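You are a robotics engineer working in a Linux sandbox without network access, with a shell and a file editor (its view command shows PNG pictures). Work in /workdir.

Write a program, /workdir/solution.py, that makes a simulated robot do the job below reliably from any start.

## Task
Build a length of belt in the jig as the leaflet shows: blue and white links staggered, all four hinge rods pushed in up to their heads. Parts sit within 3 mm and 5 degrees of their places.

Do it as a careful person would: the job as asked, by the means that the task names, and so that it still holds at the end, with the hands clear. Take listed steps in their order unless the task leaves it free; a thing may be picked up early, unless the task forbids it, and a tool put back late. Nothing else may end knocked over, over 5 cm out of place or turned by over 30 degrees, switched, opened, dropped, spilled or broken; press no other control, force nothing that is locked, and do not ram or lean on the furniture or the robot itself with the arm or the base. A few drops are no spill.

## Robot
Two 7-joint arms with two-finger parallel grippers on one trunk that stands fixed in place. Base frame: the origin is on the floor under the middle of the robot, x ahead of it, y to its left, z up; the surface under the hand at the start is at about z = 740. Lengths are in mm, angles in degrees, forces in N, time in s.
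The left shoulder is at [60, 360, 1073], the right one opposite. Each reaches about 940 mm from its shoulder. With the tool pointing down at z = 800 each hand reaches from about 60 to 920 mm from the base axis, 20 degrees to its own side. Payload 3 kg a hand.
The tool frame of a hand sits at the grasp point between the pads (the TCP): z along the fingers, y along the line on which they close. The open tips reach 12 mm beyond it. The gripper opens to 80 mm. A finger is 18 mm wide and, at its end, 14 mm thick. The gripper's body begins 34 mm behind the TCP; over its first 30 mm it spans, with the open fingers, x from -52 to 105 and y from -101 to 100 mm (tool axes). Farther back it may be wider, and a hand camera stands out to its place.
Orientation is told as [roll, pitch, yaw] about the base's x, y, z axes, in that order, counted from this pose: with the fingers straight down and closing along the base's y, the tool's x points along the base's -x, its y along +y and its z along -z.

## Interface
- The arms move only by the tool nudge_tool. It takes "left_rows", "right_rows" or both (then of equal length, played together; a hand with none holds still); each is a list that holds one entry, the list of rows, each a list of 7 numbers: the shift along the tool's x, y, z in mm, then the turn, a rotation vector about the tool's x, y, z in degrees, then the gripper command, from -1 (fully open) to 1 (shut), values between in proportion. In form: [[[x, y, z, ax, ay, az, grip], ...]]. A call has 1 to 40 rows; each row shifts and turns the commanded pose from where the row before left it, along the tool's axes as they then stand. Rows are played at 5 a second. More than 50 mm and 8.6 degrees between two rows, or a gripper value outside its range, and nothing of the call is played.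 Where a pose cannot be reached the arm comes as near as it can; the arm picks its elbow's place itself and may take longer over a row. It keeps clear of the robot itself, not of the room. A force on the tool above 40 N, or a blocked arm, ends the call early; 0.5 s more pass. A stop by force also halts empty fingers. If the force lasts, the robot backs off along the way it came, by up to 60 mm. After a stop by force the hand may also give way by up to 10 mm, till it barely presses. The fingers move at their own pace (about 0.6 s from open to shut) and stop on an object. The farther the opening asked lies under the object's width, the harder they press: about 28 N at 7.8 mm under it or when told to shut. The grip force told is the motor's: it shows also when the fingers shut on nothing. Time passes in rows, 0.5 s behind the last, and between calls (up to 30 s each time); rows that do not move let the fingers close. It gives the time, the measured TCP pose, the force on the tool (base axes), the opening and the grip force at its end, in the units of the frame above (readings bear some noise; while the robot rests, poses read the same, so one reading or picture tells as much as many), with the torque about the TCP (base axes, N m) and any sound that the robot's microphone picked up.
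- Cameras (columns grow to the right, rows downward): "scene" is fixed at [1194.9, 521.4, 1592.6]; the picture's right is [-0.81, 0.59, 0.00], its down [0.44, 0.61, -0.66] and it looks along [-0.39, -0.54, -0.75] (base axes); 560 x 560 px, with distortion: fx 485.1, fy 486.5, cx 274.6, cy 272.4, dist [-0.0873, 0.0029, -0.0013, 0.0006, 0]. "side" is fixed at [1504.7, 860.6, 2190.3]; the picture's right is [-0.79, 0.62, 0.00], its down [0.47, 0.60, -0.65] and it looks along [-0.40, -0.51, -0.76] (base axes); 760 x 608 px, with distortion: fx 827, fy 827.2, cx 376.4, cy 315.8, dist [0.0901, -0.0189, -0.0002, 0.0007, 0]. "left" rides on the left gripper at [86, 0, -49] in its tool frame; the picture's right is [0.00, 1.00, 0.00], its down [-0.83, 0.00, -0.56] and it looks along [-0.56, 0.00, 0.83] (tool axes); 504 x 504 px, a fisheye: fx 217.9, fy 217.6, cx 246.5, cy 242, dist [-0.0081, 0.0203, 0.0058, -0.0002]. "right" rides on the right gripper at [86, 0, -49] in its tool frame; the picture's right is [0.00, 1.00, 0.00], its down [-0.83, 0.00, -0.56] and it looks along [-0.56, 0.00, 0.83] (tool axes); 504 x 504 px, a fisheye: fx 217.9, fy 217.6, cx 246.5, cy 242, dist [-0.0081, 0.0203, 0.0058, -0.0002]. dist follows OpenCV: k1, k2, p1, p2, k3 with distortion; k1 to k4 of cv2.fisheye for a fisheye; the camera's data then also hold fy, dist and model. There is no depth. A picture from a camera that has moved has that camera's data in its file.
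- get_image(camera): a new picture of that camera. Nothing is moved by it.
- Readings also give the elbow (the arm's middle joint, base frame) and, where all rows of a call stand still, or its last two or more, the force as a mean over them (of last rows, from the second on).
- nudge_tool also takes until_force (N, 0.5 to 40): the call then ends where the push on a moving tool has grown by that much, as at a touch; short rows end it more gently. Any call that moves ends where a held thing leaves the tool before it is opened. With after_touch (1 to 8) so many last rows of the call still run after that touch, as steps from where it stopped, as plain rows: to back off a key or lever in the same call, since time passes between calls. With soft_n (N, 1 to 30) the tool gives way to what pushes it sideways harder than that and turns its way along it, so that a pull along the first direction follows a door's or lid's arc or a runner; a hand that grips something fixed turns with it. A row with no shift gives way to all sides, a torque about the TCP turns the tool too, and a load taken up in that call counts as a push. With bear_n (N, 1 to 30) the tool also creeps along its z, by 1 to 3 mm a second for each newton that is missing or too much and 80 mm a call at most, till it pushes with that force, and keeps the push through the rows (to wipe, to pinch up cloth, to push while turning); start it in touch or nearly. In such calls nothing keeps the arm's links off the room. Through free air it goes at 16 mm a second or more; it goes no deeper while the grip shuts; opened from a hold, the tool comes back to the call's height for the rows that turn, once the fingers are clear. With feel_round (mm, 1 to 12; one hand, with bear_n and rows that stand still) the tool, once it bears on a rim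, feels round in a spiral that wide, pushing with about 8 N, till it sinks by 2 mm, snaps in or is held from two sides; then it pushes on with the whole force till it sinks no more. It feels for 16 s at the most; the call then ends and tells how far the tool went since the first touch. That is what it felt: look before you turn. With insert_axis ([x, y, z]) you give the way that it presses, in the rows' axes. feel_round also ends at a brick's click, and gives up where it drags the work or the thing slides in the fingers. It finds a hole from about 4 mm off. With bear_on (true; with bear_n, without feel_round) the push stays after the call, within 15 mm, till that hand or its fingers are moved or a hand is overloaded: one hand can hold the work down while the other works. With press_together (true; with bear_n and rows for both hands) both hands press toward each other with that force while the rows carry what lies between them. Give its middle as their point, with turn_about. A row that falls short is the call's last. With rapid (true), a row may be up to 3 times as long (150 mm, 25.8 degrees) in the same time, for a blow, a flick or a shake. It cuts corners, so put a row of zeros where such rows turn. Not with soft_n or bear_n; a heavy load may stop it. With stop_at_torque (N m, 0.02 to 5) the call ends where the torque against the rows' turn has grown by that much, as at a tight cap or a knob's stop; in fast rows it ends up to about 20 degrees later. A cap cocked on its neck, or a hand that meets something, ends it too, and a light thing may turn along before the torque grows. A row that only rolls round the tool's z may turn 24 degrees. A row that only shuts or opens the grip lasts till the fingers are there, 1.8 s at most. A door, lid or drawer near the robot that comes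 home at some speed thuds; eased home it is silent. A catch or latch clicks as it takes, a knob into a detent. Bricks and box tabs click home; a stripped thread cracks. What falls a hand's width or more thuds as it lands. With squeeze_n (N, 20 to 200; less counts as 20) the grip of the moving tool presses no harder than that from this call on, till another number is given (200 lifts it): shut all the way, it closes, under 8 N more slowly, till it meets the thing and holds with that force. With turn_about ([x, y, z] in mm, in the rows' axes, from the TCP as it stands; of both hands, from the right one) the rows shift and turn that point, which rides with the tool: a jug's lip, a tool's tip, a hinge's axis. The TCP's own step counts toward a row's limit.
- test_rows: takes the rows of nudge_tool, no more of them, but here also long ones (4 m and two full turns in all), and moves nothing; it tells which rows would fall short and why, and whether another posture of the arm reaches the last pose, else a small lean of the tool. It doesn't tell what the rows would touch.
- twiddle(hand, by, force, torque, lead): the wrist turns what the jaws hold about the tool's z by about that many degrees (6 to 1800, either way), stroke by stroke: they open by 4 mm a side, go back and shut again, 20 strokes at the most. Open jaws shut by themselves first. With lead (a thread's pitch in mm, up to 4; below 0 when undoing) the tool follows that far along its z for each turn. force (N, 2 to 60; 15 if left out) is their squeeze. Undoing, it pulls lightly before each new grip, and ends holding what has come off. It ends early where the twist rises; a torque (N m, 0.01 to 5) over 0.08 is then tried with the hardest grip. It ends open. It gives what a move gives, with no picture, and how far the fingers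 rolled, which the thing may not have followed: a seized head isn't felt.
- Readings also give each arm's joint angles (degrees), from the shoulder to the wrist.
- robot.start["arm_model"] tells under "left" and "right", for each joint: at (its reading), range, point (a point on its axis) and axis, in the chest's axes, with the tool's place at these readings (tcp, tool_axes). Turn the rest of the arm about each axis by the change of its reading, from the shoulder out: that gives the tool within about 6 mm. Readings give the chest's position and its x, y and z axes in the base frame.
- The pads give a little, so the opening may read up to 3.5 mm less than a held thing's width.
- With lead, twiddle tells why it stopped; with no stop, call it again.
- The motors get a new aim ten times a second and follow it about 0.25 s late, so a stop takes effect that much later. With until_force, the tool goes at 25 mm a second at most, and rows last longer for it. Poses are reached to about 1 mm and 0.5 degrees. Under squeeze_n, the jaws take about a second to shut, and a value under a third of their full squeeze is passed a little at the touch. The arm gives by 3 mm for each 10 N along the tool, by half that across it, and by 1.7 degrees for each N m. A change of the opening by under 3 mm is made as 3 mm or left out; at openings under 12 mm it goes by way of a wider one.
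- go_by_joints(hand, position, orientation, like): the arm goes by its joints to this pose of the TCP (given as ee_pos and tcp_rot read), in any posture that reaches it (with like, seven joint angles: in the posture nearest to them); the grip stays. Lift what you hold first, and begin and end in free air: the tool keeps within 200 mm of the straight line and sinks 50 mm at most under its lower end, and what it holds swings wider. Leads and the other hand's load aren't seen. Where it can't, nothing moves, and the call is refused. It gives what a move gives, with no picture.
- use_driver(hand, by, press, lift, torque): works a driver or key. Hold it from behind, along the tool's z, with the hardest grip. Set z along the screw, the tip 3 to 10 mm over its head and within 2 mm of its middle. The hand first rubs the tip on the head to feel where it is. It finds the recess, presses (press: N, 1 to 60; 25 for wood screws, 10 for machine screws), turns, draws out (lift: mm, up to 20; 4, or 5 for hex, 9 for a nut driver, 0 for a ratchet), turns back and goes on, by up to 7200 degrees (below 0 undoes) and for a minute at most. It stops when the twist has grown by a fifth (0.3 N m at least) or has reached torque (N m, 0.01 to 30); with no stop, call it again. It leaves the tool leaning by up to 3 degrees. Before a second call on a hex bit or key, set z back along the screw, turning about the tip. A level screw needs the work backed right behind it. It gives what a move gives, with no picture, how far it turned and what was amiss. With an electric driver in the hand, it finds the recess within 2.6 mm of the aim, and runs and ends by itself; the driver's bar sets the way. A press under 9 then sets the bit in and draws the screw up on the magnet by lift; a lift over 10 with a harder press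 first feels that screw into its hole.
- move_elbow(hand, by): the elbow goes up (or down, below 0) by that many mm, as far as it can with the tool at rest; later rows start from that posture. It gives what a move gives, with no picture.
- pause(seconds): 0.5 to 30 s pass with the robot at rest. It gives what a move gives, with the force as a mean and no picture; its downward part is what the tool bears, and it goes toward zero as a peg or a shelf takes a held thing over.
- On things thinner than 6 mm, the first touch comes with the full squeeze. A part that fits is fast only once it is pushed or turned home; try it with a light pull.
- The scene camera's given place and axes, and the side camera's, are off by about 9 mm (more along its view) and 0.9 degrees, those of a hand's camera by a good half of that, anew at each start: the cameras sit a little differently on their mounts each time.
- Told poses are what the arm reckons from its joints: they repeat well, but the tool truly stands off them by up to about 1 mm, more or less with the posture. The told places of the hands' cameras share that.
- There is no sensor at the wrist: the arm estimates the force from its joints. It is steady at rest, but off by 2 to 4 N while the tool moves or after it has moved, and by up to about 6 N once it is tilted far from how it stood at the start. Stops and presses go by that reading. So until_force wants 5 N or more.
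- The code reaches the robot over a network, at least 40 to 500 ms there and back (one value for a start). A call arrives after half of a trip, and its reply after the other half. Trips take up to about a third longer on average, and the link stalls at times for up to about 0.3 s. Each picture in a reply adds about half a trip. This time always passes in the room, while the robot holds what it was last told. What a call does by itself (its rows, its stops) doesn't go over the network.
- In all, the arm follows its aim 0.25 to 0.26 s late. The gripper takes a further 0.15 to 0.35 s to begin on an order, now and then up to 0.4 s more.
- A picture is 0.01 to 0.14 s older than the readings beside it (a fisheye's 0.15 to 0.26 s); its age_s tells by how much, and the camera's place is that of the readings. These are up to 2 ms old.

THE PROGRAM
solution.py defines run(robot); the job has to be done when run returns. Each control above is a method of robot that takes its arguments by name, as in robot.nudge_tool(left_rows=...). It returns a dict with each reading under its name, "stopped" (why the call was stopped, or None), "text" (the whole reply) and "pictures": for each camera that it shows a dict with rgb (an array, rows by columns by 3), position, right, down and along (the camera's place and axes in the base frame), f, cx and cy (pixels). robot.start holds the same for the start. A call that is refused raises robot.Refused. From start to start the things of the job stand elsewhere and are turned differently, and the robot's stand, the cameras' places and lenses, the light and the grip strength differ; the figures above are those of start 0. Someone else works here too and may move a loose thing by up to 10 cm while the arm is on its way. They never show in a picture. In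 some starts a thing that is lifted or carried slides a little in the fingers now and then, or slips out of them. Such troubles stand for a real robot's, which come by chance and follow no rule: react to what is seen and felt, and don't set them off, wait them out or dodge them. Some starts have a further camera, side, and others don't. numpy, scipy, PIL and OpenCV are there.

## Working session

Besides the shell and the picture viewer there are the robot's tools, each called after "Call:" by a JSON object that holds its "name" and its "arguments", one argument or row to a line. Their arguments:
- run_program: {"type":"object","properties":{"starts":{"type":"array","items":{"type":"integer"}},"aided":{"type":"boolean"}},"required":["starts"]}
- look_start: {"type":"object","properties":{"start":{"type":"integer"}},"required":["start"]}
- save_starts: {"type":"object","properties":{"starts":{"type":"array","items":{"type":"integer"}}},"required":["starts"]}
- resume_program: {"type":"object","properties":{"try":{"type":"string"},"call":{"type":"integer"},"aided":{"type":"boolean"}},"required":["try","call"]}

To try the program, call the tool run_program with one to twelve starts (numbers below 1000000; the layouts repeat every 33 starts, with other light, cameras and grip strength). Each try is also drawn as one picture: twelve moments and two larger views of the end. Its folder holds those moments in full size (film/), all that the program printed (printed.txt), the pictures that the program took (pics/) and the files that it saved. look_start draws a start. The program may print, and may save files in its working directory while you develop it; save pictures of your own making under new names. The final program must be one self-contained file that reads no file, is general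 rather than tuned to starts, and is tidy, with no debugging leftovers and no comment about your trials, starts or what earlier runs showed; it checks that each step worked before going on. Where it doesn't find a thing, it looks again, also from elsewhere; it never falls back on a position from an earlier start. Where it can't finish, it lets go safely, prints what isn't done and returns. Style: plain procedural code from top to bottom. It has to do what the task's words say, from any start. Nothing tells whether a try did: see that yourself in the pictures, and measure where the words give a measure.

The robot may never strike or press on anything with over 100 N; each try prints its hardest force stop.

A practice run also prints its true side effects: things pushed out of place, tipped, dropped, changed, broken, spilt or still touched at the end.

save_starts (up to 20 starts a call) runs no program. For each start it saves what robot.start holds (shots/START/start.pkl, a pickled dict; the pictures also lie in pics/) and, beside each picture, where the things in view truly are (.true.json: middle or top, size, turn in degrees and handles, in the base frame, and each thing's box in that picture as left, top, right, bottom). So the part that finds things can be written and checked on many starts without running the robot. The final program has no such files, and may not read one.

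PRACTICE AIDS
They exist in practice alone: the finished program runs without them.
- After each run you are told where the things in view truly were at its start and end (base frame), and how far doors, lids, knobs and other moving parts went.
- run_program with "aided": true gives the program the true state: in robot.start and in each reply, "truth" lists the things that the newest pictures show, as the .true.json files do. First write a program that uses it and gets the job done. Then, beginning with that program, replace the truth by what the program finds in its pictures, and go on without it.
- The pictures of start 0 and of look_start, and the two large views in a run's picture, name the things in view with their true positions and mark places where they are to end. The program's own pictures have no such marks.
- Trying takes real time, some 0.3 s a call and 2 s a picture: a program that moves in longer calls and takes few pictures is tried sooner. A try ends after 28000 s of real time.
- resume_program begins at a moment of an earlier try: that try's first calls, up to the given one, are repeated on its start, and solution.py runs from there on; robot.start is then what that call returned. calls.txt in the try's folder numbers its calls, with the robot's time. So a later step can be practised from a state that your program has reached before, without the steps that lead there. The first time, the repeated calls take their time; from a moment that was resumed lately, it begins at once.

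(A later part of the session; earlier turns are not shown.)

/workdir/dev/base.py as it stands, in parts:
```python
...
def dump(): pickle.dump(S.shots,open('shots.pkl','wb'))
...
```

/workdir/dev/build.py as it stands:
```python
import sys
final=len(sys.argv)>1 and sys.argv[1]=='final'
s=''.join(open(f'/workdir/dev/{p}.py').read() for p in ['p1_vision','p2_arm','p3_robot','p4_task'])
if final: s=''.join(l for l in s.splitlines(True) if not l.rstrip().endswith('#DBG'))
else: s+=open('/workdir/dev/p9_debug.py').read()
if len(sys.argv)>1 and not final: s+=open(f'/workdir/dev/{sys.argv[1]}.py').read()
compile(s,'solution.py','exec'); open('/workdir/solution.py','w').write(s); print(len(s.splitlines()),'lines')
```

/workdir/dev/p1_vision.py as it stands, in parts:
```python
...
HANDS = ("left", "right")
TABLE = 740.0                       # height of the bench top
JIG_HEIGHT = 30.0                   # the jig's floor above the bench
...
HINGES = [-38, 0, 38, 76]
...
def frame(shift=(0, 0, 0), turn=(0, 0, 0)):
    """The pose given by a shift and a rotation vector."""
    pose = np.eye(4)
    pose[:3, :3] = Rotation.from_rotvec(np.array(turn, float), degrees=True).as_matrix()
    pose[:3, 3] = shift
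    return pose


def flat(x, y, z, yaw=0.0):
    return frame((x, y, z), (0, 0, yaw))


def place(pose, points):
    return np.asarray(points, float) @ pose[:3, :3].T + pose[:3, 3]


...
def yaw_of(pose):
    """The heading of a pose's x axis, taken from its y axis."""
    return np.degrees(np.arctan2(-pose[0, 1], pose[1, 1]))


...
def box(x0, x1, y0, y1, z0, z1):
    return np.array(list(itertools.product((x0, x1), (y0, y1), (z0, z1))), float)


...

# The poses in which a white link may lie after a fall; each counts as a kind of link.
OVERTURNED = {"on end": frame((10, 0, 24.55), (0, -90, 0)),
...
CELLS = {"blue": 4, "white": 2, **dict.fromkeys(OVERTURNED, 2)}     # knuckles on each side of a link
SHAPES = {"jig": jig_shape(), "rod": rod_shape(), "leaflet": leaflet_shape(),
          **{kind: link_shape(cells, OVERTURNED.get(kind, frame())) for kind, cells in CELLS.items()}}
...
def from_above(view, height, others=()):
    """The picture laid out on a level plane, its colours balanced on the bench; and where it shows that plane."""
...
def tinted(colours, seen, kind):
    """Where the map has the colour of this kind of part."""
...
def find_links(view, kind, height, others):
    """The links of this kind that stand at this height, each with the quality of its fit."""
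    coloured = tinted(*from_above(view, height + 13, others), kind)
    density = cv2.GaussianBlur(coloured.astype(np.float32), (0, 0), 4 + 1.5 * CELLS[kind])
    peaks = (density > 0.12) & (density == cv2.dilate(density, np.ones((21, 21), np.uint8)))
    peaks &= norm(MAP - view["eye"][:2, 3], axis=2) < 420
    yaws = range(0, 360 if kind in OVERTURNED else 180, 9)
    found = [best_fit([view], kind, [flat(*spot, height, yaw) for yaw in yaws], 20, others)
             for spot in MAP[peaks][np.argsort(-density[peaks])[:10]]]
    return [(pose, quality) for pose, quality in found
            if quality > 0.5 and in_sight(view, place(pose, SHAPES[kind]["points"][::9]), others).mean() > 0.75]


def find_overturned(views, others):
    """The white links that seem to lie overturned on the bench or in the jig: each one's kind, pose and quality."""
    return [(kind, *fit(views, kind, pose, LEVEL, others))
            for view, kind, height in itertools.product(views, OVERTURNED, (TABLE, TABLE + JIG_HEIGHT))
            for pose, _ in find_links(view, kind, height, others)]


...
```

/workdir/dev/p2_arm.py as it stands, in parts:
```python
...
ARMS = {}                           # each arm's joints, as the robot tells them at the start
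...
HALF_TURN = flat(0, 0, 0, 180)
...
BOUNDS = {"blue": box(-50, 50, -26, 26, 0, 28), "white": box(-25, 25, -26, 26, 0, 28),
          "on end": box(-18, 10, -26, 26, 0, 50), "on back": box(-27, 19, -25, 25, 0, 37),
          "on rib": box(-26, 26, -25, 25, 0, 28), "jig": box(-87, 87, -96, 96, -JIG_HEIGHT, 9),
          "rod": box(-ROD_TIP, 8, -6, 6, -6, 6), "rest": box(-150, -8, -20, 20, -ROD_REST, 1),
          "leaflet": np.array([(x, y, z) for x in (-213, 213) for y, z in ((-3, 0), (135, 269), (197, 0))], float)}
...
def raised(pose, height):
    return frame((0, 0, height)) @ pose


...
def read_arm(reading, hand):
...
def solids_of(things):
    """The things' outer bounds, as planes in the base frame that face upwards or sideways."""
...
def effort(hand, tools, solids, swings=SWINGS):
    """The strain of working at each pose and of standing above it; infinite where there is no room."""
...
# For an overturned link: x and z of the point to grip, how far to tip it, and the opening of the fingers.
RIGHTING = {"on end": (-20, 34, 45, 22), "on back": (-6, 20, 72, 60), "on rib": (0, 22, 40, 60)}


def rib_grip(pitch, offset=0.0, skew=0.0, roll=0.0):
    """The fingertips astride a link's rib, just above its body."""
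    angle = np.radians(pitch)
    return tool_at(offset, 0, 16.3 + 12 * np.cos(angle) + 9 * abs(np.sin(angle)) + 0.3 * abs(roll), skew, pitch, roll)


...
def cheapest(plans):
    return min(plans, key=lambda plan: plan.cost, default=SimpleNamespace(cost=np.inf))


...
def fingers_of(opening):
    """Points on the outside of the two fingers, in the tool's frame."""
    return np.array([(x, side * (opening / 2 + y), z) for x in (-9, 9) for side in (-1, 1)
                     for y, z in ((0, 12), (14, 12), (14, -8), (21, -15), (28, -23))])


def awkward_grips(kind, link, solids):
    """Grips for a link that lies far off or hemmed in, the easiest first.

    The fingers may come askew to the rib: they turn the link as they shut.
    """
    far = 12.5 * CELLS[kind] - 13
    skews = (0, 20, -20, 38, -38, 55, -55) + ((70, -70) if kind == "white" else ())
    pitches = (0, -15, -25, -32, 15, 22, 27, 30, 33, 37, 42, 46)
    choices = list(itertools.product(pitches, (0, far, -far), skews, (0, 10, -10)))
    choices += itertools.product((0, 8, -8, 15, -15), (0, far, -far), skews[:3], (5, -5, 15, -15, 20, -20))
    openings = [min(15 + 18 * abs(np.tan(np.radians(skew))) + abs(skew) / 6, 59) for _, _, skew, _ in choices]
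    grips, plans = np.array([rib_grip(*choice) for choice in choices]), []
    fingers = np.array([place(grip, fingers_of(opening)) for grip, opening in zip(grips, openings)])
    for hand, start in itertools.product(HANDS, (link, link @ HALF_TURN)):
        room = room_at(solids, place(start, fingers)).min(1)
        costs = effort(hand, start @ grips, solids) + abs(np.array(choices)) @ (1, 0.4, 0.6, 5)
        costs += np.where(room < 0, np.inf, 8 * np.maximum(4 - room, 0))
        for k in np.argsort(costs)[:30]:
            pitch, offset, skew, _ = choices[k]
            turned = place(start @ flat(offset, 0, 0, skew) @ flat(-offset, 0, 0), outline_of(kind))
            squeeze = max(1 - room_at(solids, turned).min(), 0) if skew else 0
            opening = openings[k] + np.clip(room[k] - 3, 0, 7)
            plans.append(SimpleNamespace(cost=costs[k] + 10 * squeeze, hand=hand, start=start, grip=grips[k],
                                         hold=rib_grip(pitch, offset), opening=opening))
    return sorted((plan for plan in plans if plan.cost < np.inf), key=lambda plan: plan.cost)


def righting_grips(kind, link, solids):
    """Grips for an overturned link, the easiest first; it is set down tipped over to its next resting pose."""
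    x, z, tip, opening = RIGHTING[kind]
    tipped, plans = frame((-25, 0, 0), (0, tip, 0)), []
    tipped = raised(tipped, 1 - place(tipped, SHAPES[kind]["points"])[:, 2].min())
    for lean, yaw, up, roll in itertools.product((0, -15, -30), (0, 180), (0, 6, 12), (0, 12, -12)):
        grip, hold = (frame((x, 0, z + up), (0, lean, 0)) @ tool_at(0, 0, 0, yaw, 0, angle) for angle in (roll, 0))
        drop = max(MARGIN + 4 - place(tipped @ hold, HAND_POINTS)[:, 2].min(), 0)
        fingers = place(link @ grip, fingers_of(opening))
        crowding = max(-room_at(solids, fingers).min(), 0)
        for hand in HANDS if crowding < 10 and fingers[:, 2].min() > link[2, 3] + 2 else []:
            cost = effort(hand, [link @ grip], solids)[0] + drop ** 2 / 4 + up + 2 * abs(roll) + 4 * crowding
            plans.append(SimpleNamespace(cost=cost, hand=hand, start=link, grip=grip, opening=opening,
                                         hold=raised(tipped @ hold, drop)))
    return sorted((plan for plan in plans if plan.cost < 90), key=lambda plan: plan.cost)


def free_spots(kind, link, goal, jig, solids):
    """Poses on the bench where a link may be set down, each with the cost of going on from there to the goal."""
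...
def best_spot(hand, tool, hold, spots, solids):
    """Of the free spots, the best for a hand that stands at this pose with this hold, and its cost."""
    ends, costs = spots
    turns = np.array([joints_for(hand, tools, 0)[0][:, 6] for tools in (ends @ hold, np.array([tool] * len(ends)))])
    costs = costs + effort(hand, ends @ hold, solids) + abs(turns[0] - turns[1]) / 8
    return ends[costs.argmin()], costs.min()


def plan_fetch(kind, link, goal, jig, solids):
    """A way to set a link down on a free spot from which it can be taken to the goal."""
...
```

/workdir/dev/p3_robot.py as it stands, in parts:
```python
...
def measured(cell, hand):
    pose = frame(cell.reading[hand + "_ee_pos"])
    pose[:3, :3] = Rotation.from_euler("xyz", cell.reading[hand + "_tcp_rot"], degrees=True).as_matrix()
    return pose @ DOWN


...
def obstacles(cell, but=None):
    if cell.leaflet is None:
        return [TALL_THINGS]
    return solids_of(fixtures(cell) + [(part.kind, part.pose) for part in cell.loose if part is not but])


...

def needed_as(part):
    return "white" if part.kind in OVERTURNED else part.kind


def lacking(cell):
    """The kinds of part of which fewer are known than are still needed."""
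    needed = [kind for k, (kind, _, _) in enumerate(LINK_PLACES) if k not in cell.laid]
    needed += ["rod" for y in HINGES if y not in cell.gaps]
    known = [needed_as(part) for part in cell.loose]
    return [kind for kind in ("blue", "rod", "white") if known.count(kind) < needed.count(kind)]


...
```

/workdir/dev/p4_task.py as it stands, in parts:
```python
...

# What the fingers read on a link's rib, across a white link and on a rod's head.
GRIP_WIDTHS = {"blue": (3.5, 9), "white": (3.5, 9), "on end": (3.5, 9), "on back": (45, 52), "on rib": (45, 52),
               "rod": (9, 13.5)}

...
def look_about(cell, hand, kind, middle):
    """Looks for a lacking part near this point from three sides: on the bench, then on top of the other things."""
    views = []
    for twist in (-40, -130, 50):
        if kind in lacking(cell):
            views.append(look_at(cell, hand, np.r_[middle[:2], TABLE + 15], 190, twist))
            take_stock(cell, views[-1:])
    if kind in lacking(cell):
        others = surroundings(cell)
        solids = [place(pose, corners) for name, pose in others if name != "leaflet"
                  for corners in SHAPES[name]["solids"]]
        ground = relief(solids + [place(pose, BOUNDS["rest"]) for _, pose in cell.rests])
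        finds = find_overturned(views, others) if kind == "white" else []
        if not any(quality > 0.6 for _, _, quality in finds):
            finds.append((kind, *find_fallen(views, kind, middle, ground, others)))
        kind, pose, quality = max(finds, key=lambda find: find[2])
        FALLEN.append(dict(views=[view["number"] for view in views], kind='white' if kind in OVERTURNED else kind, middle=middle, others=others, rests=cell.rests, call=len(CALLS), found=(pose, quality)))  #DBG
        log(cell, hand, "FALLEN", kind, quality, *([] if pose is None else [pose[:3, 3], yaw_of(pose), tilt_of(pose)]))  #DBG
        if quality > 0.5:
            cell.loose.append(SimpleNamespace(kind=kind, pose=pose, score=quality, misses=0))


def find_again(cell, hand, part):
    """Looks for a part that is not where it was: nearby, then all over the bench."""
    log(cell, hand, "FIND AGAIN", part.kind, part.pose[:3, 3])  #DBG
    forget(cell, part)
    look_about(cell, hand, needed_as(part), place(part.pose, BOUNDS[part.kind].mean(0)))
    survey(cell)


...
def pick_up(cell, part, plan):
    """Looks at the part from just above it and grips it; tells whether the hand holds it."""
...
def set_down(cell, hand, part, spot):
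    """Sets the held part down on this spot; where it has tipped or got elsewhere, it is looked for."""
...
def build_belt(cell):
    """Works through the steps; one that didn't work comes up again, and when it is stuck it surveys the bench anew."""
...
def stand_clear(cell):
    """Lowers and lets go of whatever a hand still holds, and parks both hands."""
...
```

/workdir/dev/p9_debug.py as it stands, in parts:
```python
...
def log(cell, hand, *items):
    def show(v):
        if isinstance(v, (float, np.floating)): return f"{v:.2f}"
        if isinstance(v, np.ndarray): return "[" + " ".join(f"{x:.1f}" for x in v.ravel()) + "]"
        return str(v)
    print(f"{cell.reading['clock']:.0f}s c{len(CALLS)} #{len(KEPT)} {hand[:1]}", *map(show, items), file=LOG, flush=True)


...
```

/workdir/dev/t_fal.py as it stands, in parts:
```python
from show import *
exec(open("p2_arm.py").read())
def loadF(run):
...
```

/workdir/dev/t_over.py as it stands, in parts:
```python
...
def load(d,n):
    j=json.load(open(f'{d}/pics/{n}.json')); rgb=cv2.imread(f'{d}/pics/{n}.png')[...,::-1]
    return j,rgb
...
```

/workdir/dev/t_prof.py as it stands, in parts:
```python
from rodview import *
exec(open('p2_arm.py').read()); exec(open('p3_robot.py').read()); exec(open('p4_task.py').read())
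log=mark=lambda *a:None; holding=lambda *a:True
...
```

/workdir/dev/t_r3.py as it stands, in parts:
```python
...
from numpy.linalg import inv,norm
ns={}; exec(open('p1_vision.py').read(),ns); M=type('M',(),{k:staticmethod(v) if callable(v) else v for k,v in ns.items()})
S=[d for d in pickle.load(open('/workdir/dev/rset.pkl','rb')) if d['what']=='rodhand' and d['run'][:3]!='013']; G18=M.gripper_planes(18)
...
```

```bash
cd /workdir/dev; cp p?_*.py bak10/ ; python3 build.py final; cp ../solution.py bak10/solution_level.py; python3 - <<'E'
def sub(f,*pairs):
    s=open(f).read()
    for a,b in pairs:
        assert s.count(a)==1,(f,a,s.count(a)); s=s.replace(a,b)
    open(f,'w').write(s)
s=open('p1_vision.py').read()
old=s[s.index('# The poses in which a white link'):s.index('SHAPES = {')]
sub('p1_vision.py',(old,'''def needed_as(kind):
    return kind.split()[0]


# The poses in which a link may lie after a fall; each counts as a kind of link, and is righted about its y axis.
OVERTURNED = {"white on end": frame((10, 0, 24.55), (0, -90, 0)),
              "white on back": frame((0, 0, 23.9), (0, -144, 0)) @ flat(0, 0, 0, 90),
              "white on rib": frame((0, 0, 27.4), (0, -180, 0)) @ flat(0, 0, 0, 90),
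              "blue on back": frame((0, -4, 23.9), (-144, 0, 0)),
              "blue on rib": frame((0, 0, 27.4), (-180, 0, 0))}
# How many knuckles a link has on each side.
CELLS = {kind: 4 if needed_as(kind) == "blue" else 2 for kind in ("blue", "white", *OVERTURNED)}
'''),
('coloured = tinted(*from_above(view, height + 13, others), kind)','coloured = tinted(*from_above(view, height + 13, others), needed_as(kind))'),
('''def find_overturned(views, others):
    """The white links that seem to lie overturned on the bench or in the jig: each one's kind, pose and quality."""
''','''def find_overturned(views, colour, others):
    """The links of this colour that seem to lie overturned on the bench or in the jig: kind, pose and quality."""
    kinds = [kind for kind in OVERTURNED if needed_as(kind) == colour]
'''),('itertools.product(views, OVERTURNED, (TABLE','itertools.product(views, kinds, (TABLE'))
sub('p2_arm.py',('''          "on end": box(-18, 10, -26, 26, 0, 50), "on back": box(-27, 19, -25, 25, 0, 37),
          "on rib": box(-26, 26, -25, 25, 0, 28), "jig": box(-87, 87, -96, 96, -JIG_HEIGHT, 9),
''','''          "white on end": box(-18, 10, -26, 26, 0, 50), "white on back": box(-27, 19, -25, 25, 0, 37),
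          "white on rib": box(-26, 26, -25, 25, 0, 28), "blue on back": box(-50, 50, -23, 23, 0, 37),
          "blue on rib": box(-50, 50, -26, 26, 0, 28), "jig": box(-87, 87, -96, 96, -JIG_HEIGHT, 9),
'''),
('''RIGHTING = {"on end": (-20, 34, 45, 22), "on back": (-6, 20, 72, 60), "on rib": (0, 22, 40, 60)}
''','''# A blue link is too long for the fingers to span, so it is tipped end over end.
RIGHTING = {"white on end": (-20, 34, 45, 22), "white on back": (-6, 20, 72, 60), "white on rib": (0, 22, 40, 60),
            "blue on back": (-37, 17, 110, 58), "blue on rib": (-37, 20, 110, 62)}
'''),
('''    tipped, plans = frame((-25, 0, 0), (0, tip, 0)), []
''','''    tipped, plans = frame((-12.5 * CELLS[kind], 0, 0), (0, tip, 0)), []
'''),
('''    for lean, yaw, up, roll in itertools.product((0, -15, -30), (0, 180), (0, 6, 12), (0, 12, -12)):
''','''    starts, leans = ([link, link @ HALF_TURN], (-30, -42, -54)) if tip > 90 else ([link], (0, -15, -30))
    for start, lean, yaw, up, roll in itertools.product(starts, leans, (0, 180), (0, 6, 12), (0, 12, -12)):
'''),
('place(link @ grip, fingers_of(opening))','place(start @ grip, fingers_of(opening))'),
('effort(hand, [link @ grip], solids)[0]','effort(hand, [start @ grip], solids)[0]'),
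('hand=hand, start=link, grip=grip','hand=hand, start=start, grip=grip'))
sub('p3_robot.py',('''def needed_as(part):
    return "white" if part.kind in OVERTURNED else part.kind


''',''),('needed_as(part) for part','needed_as(part.kind) for part'))
sub('p4_task.py',('''# What the fingers read on a link's rib, across a white link and on a rod's head.
GRIP_WIDTHS = {"blue": (3.5, 9), "white": (3.5, 9), "on end": (3.5, 9), "on back": (45, 52), "on rib": (45, 52),
               "rod": (9, 13.5)}''','''# What the fingers read on a link's rib, across an overturned link and on a rod's head.
GRIP_WIDTHS = {"blue": (3.5, 9), "white": (3.5, 9), "white on end": (3.5, 9), "white on back": (45, 52),
               "white on rib": (45, 52), "blue on back": (25, 53), "blue on rib": (25, 53), "rod": (9, 13.5)}'''),
('finds = find_overturned(views, others) if kind == "white" else []','finds = find_overturned(views, kind, others)'),
("kind='white' if kind in OVERTURNED else kind","kind=needed_as(kind)"),
('needed_as(part), place','needed_as(part.kind), place'))
E
python3 build.py; cat > t_blue.py <<'E'
import sys,pickle,glob,time,numpy as np,cv2
src=open('/workdir/solution.py').read(); g={'__name__':'offline'}; exec(src,g)
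globals().update({k:v for k,v in g.items() if not k.startswith('__')})
d='/workdir/runs/032_start427/'
start,calls=pickle.load(open(d+'calls.pkl','rb')); ARMS.update({h:read_arm(start,h) for h in HANDS})
K=pickle.load(open(d+'views.pkl','rb')); F=pickle.load(open(d+'fallen.pkl','rb'))[0]
views=[dict(K[n],image=K[n]['rgb'].astype(np.float32),fields={}) for n in F['views']]
print(np.round(place(OVERTURNED['blue on back'],[(0,19,7),(0,-19,7),(0,0,27.4)]),1))
t=time.time(); fs=find_overturned(views,'blue',F['others']); print(time.time()-t)
for k,p,q in fs: print(k,p[:3,3].round(1),round(yaw_of(p),1),round(q,2))
kind,pose,q=max(fs,key=lambda f:f[2])
jig=K[34]['jig']; solids=solids_of(F['others'][:1]+[('leaflet',K[34]['leaflet'])]+[o for o in F['others'][1:] if o[0]!='leaflet'])
t=time.time(); pl=righting_grips(kind,pose,solids); print(time.time()-t,len(pl))
for p in pl[:12]: print(p.hand,round(p.cost,1),p.grip[:3,3].round(1),p.grip[:3,2].round(2),p.grip[:3,0].round(2),p.hold[:3,3].round(1),p.hold[:3,2].round(2))
t=time.time(); p=plan_fetch(kind,pose,jig,jig,solids); print(time.time()-t,p)
pickle.dump((kind,pose,jig,K[34]['leaflet'],solids,F),open('/tmp/blue.pkl','wb'))
E
python3 t_blue.py
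```

```text
1672 lines
1777 lines
[[  0.  -15.3   7.1]
 [  0.   15.5  29.4]
 [  0.   12.1   1.7]]
18.90378212928772
blue on back [ 648.8 -308.5  740. ] 91.1 0.87
blue on back [496.4 -61.7 770. ] -88.3 0.37
blue on back [ 648.8 -308.5  740. ] 91.1 0.86
blue on back [ 648.8 -308.5  740. ] 91.1 0.87
1.1039702892303467 17
right 0.0 [-37.   0.  17.] [ 0.5   0.   -0.87] [-0.87  0.   -0.5 ] [-21.4   0.   86.7] [-0.98  0.   -0.17]
right 0.0 [-37.   0.  17.] [ 0.67  0.   -0.74] [ 0.74 -0.    0.67] [-21.4   0.   86.7] [-0.93  0.   -0.37]
right 6.0 [-37.   0.  23.] [ 0.5   0.   -0.87] [-0.87  0.   -0.5 ] [-15.7   0.   84.7] [-0.98  0.   -0.17]
right 6.3 [-37.   0.  23.] [ 0.67  0.   -0.74] [ 0.74 -0.    0.67] [-15.7   0.   85.7] [-0.93  0.   -0.37]
right 9.6 [-37.   0.  23.] [ 0.81  0.   -0.59] [ 0.59 -0.    0.81] [-15.7   0.   84.7] [-0.83  0.   -0.56]
right 12.0 [-37.   0.  29.] [ 0.5   0.   -0.87] [-0.87  0.   -0.5 ] [-10.1   0.   82.6] [-0.98  0.   -0.17]
right 12.0 [-37.   0.  29.] [ 0.81  0.   -0.59] [ 0.59 -0.    0.81] [-10.1   0.   82.6] [-0.83  0.   -0.56]
right 14.4 [-37.   0.  29.] [ 0.67  0.   -0.74] [ 0.74 -0.    0.67] [-10.1   0.   85.7] [-0.93  0.   -0.37]
right 36.0 [-37.   0.  29.] [ 0.49  0.21 -0.85] [-0.87  0.   -0.5 ] [-10.1   0.   82.6] [-0.98  0.   -0.17]
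right 36.0 [-37.   0.  29.] [ 0.49 -0.21 -0.85] [-0.87  0.   -0.5 ] [-10.1   0.   82.6] [-0.98  0.   -0.17]
right 36.0 [-37.   0.  29.] [ 0.79  0.21 -0.57] [ 0.59 -0.    0.81] [-10.1   0.   82.6] [-0.83  0.   -0.56]
right 38.4 [-37.   0.  29.] [ 0.65  0.21 -0.73] [ 0.74 -0.    0.67] [-10.1   0.   85.7] [-0.93  0.   -0.37]
5.505442380905151 namespace(cost=np.float64(33.63215781544031), hand='right', start=array([[-1.96163386e-02, -9.99807581e-01, -6.82098658e-06,
         6.48799244e+02],
       [ 9.99807581e-01, -1.96163386e-02,  4.80718698e-06,
        -3.08503413e+02],
       [-4.94006477e-06, -6.72537469e-06,  1.00000000e+00,
         7.40001614e+02],
       [ 0.00000000e+00,  0.00000000e+00,  0.00000000e+00,
         1.00000000e+00]]), grip=array([[ -0.8660254,   0.       ,   0.5      , -37.       ],
       [  0.       ,   1.       ,   0.       ,   0.       ],
       [ -0.5      ,   0.       ,  -0.8660254,  17.       ],
       [  0.       ,   0.       ,   0.       ,   1.       ]]), opening=58, hold=array([[ -0.17364818,   0.        ,  -0.98480775, -21.37048014],
       [  0.        ,   1.        ,   0.        ,   0.        ],
       [  0.98480775,   0.        ,  -0.17364818,  86.71497506],
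       [  0.        ,   0.        ,   0.        ,   1.        ]]), end=array([[ 7.07106781e-01, -7.07106781e-01,  0.00000000e+00,
         5.98591514e+02],
       [ 7.07106781e-01,  7.07106781e-01,  0.00000000e+00,
        -3.82049013e+02],
       [ 0.00000000e+00,  0.00000000e+00,  1.00000000e+00,
         7.40000000e+02],
       [ 0.00000000e+00,  0.00000000e+00,  0.00000000e+00,
         1.00000000e+00]]))
```

```bash
cd /workdir/dev; cat > h_flip.py <<'E'


# test hook: tips blue links onto their backs, so that they have to be righted
RNG = np.random.default_rng(1)
FLIPS = [0]
real_step = try_next_step


def overturn(cell, part):
    solids = obstacles(cell, part)
    tipped = frame((-50, 0, 0), (0, 118, 0))
    tipped = raised(tipped, 1 - place(tipped, SHAPES["blue"]["points"])[:, 2].min())
    plans = []
    for hand, start in itertools.product(HANDS, (part.pose, part.pose @ HALF_TURN)):
        for grip in (rib_grip(-32, -35), rib_grip(45, -35, 180)):
            plans.append(SimpleNamespace(cost=effort(hand, [start @ grip], solids)[0] + RNG.uniform(0, 30), hand=hand, start=start, grip=grip, hold=tipped @ grip, opening=24))
    plan = cheapest(plans)
    if plan.cost > 90:
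        return False
    ends, costs = free_spots("blue", part.pose, cell.jig, cell.jig, solids)
    end, cost = best_spot(plan.hand, plan.start @ plan.grip, plan.hold, (ends, np.minimum(costs, 60) + RNG.uniform(0, 150, len(costs))), solids)
    if cost == np.inf:
        return False
    log(cell, plan.hand, "TESTFLIP", part.pose[:3, 3], end[:3, 3], yaw_of(end))
    cell.last_hand = plan.hand
    if pick_up(cell, part, plan):
        part.kind = "blue on rib"
        set_down(cell, plan.hand, part, end)
    return True


def try_next_step(cell):
    blues = [part for part in cell.loose if part.kind == "blue"]
    if FLIPS[0] < LIMIT * (1 + len(cell.laid) // 2) and not any(part.kind in OVERTURNED for part in cell.loose):
        FLIPS[0] += 1
        for k in RNG.permutation(len(blues)):
            if overturn(cell, blues[k]):
                return True
    return real_step(cell)


def start_rod(cell, y):
    cell.gaps[y] = 0
    return True


LIMIT = 1
E
python3 - <<'E'
import pickle,numpy as np
d='/workdir/runs/032_start427/'
start,calls=pickle.load(open(d+'calls.pkl','rb')); K=pickle.load(open(d+'views.pkl','rb'))
m={}
for v in K[12:36]: m[v['hand']]=(np.linalg.inv(v['tool'])@v['eye']).tolist()
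st={k:start[k] for k in ('arm_model','chest position','chest axes')}
h=open('h_flip.py').read()+f'''
FLIPS[0] = 0


def inner_run(robot):
    ARMS.update({{hand: read_arm({st!r}, hand) for hand in HANDS}})
    cell = SimpleNamespace(robot=robot, reading=robot.start, opening=dict.fromkeys(HANDS, 80), last_hand="right",
                           jig=np.array({K[34]['jig'].tolist()}), leaflet=np.array({K[34]['leaflet'].tolist()}), rests=[], loose=[], doubted=[], laid=[0, 1, 2, 3], gaps={{}},
                           strokes=dict.fromkeys(HINGES, 0))
    cell.aim = {{hand: measured(cell, hand) for hand in HANDS}}
    cell.mount = {{hand: np.array(m) for hand, m in {m!r}.items()}}
    def add(kind, *pose):
        cell.loose.append(SimpleNamespace(kind=kind, pose=flat(*pose), score=0.8, misses=0))
    add("blue", 765.2, 35, 740, 1.2); add("white", 885.7, -231.2, 740, 9.7); add("white", 469.6, 145.5, 740, 19)
    for x, y in ((693.8, 226.7), (721, 247.1), (774.4, 288.8), (747.7, 268)):
        add("rod", x, y, 759, 127.4)
    cell.rests = [("rest", part.pose) for part in cell.loose if part.kind == "rod"]
    find_again(cell, "right", SimpleNamespace(kind="blue", pose=flat(695, -229.3, 804.3)))
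    build_belt(cell)
    stand_clear(cell)
    print(cell.laid)
'''
open('h_res.py','w').write(h)
E
python3 build.py h_res; sed -n 212,216p ../runs/032_start427/calls.txt
```

```text
1845 lines
212 375.8 s nudge_tool
213 380.0 s nudge_tool
214 382.0 s nudge_tool
215 383.8 s nudge_tool
216 385.6 s go_by_joints
```

Call:
{"name": "resume_program", "arguments": {
  "try": "032_start427",
  "call": 214
}}

```text
start 427: the program ran to its end; ended at 739 s after 198 calls; force stops 0; side effects: none; picture: runs/033_start427/film.png
truly, at the start (base frame, mm): long belt link middle [753.0, -303.0, 754.0], turned -164.0 degrees; short belt link middle [736.0, -430.0, 754.0], turned 1.0 degrees; long belt link middle [671.0, -554.0, 754.0], turned -93.0 degrees; short belt link middle [590.0, -301.0, 754.0], turned -139.0 degrees; long belt link middle [556.0, -160.0, 754.0], turned -99.0 degrees; short belt link middle [885.0, -232.0, 754.0], turned -170.0 degrees; long belt link middle [765.0, 35.0, 754.0], turned -179.0 degrees; short belt link middle [470.0, 147.0, 754.0], turned -163.0 degrees; hinge rod middle [820.0, 230.0, 759.0], turned 127.0 degrees; hinge rod middle [793.0, 209.0, 759.0], turned 127.0 degrees; hinge rod middle [766.0, 189.0, 759.0], turned 127.0 degrees; hinge rod middle [739.0, 168.0, 759.0], turned 127.0 degrees; belt leaflet middle [399.0, -171.0, 873.0], turned 92.0 degrees; rod rest middle [783.0, 194.0, 750.0], turned 127.0 degrees
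truly, at the end (base frame, mm): long belt link middle [729.0, -105.0, 784.0], turned -90.0 degrees; short belt link middle [729.0, -180.0, 784.0], turned 90.0 degrees; long belt link middle [691.0, -155.0, 784.0], turned 90.0 degrees; short belt link middle [767.0, -80.0, 784.0], turned -90.0 degrees; long belt link middle [767.0, -155.0, 784.0], turned -90.0 degrees; short belt link middle [653.0, -180.0, 784.0], turned 90.0 degrees; long belt link middle [653.0, -105.0, 784.0], turned -90.0 degrees; short belt link middle [691.0, -80.0, 784.0], turned 90.0 degrees; hinge rod middle [820.0, 230.0, 759.0], turned 127.0 degrees; hinge rod middle [793.0, 209.0, 759.0], turned 127.0 degrees; hinge rod middle [766.0, 189.0, 759.0], turned 127.0 degrees; hinge rod middle [739.0, 168.0, 759.0], turned 127.0 degrees; belt leaflet middle [399.0, -171.0, 873.0], turned 92.0 degrees
[0, 1, 2, 3, 4, 5, 6, 7]
real time 783 cpu 47
```

```bash
cd /workdir; grep -v -E "settled|stride|  jig|travel|in hand|SEAT|lowered" runs/033_start427/log.txt | cut -c1-190
```

```text
382s c0 #0 r FIND AGAIN blue [695.0 -229.3 804.3]
404s c13 #3 r FALLEN blue on back 0.84 [648.7 -308.4 740.0] 91.21 0.00
404s c13 #3 r PLAN 4 blue on back [648.7 -308.4 740.0] cost 32.62 [0.0 -30.0 0.0] -37.00 to [626.6 -382.0 740.0]
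443s c18 #4 r close blue on back [649.1 -307.1 740.0] 90.82 moved 1.30 0.81 aslant [-0.5 0.1 0.3] [-0.3 -0.1 0.3] 0.82
448s c20 #4 r down 0.85 [-0.4 -0.8 0.1]
450s c21 #4 r gripped 36.20 41.00 [0.4, -0.3, -0.5]
468s c31 #4 r LOST blue on back [626.3 -382.6 740.0] [-252.6 84.3 -30.0]
472s c33 #4 r FIND AGAIN blue on back [626.3 -382.6 740.0]
478s c37 #5  found blue [623.6 -408.5 740.0] 14.41 0.79
478s c37 #5 r PLAN 4 blue [623.6 -408.5 740.0] cost 13.13 [0.0 0.0 0.0] 0.00 to [691.2 -154.9 770.0]
489s c41 #6 r close blue [623.1 -408.8 740.0] 14.51 moved 0.55 0.84 aslant [-0.0 0.0 0.0] [0.0 0.0 0.0] 0.85
494s c43 #6 r down 0.28 [0.2 0.2 0.0]
496s c44 #6 r gripped 5.10 41.50 [-0.8, -0.6, -0.6]
528s c67 #9 l PLAN 5 white [469.6 145.5 740.0] cost 19.01 [0.0 0.0 0.0] 0.00 to [691.1 -79.9 770.0]
545s c76 #10 l close white [469.9 146.5 740.0] 17.39 moved 1.61 0.78 aslant [-0.1 0.0 0.1] [0.1 0.3 0.1] 0.78
549s c78 #10 l down 0.67 [0.2 0.2 0.6]
551s c79 #10 l gripped 5.10 40.60 [0.8, -0.1, 3.2]
586s c103 #13 r PLAN 6 white [885.7 -231.2 740.0] cost 42.03 [0.0 24.0 0.0] 0.00 to [653.3 -180.0 770.0]
603s c112 #14 r close white [885.7 -231.1 740.0] 9.77 moved 0.11 0.81 aslant [0.4 0.0 1.0] [0.2 -0.1 -0.0] 0.83
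608s c114 #14 r down 0.24 [-0.1 0.2 -0.0]
610s c115 #14 r gripped 5.10 41.30 [1.1, -0.7, -1.2]
647s c141 #17 l PLAN 7 blue [765.2 35.0 740.0] cost 22.23 [0.0 0.0 0.0] 0.00 to [653.1 -105.0 770.0]
663s c150 #18 l close blue [765.6 34.6 740.0] 0.85 moved 0.58 0.73 aslant [-0.3 0.0 -0.5] [0.1 -0.1 -0.0] 0.75
668s c152 #18 l down 0.26 [-0.1 -0.1 0.2]
670s c153 #18 l gripped 5.10 41.30 [1.8, 0.2, 1.2]
```

View /workdir/runs/033_start427/film.png

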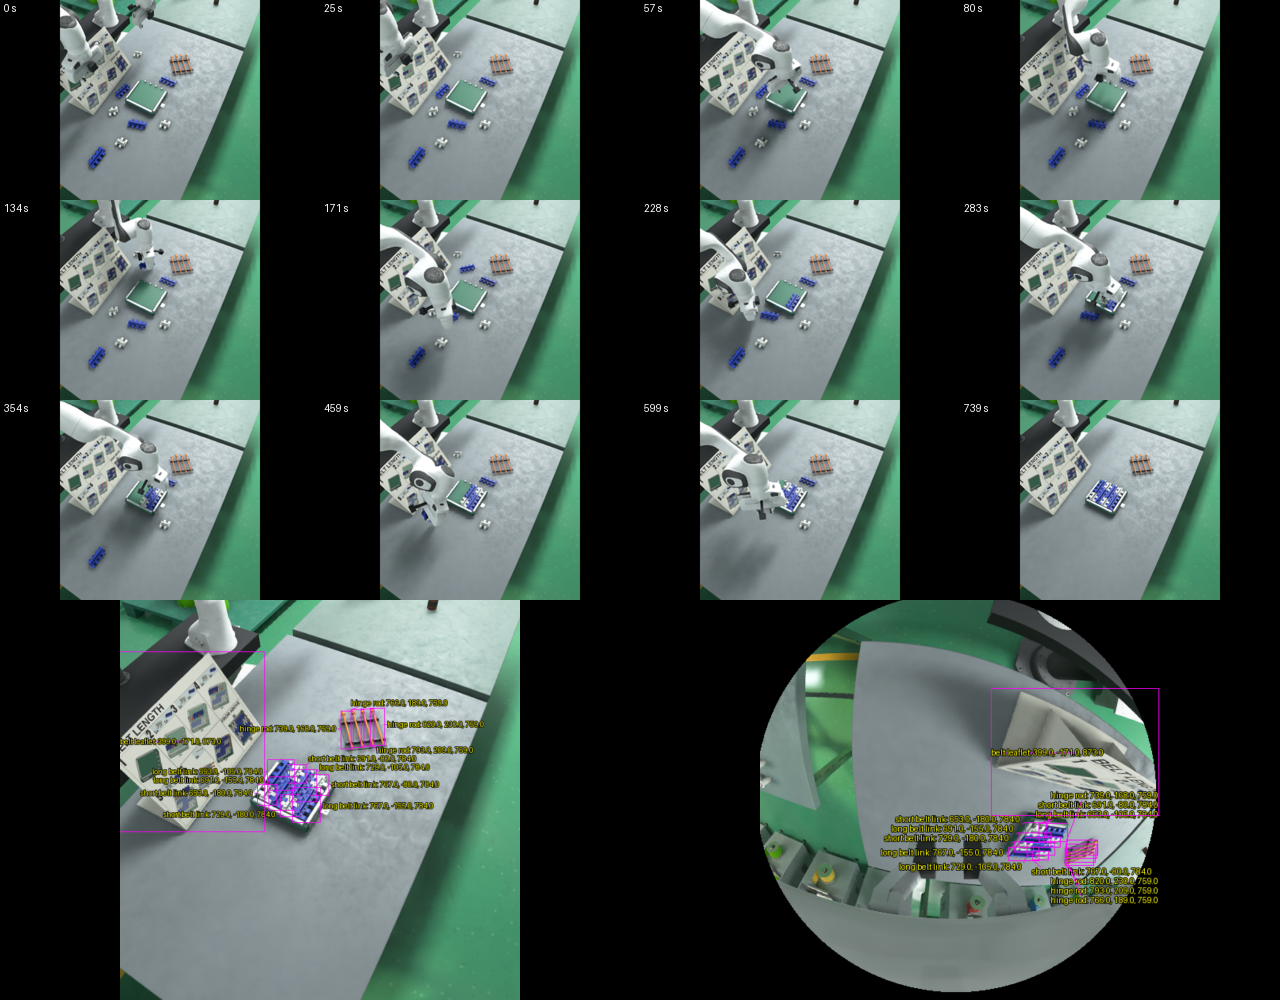

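```bash
cd /workdir/dev; sed -i 's/tipped = raised(tipped, 1 - place(tipped, SHAPES\["blue"\]/tipped = raised(tipped, 18 - place(tipped, SHAPES["blue"]/' h_flip.py; cat >> h_flip.py <<'E'
real_bearings = get_bearings


def get_bearings(cell):
    global RNG
    RNG = np.random.default_rng(int(abs(cell.reading["left_ee_pos"][0] * 1000)))
    return real_bearings(cell)
E
python3 build.py h_flip; cat > t_flip.py <<'E'
import sys,pickle,glob,time,numpy as np,cv2
src=open('/workdir/solution.py').read(); g={'__name__':'offline'}; exec(src,g)
globals().update({k:v for k,v in g.items() if not k.startswith('__')})
start,calls=pickle.load(open('/workdir/runs/032_start427/calls.pkl','rb')); ARMS.update({h:read_arm(start,h) for h in HANDS})
kind,pose,jig,leaflet,solids,F=pickle.load(open('/tmp/blue.pkl','rb'))
g['log']=lambda c,h,*a: print(h,*a); g['pick_up']=lambda *a: False
for p in [(623,-408,740,14),(765,35,740,1),(753,-302,740,16),(672,-553,740,87)]:
    part=SimpleNamespace(kind='blue',pose=flat(*p),score=.8,misses=0)
    cell=SimpleNamespace(jig=jig,leaflet=leaflet,laid=[],gaps={},rests=[],loose=[part])
    print(overturn(cell,part))
E
python3 t_flip.py
```

```text
1831 lines
right TESTFLIP [ 623. -408.  740.] [ 598.49811608 -326.04909117  740.        ] -45.00000000000002
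True
left TESTFLIP [765.  35. 740.] [625.70419266 149.99694589 740.        ] -90.00000000000003
True
right TESTFLIP [ 753. -302.  740.] [ 598.451417   -298.04913011  740.        ] -90.00000000000003
True
right TESTFLIP [ 672. -553.  740.] [ 598.8250097  -522.04881856  740.        ] 45.00000000000001
True
```

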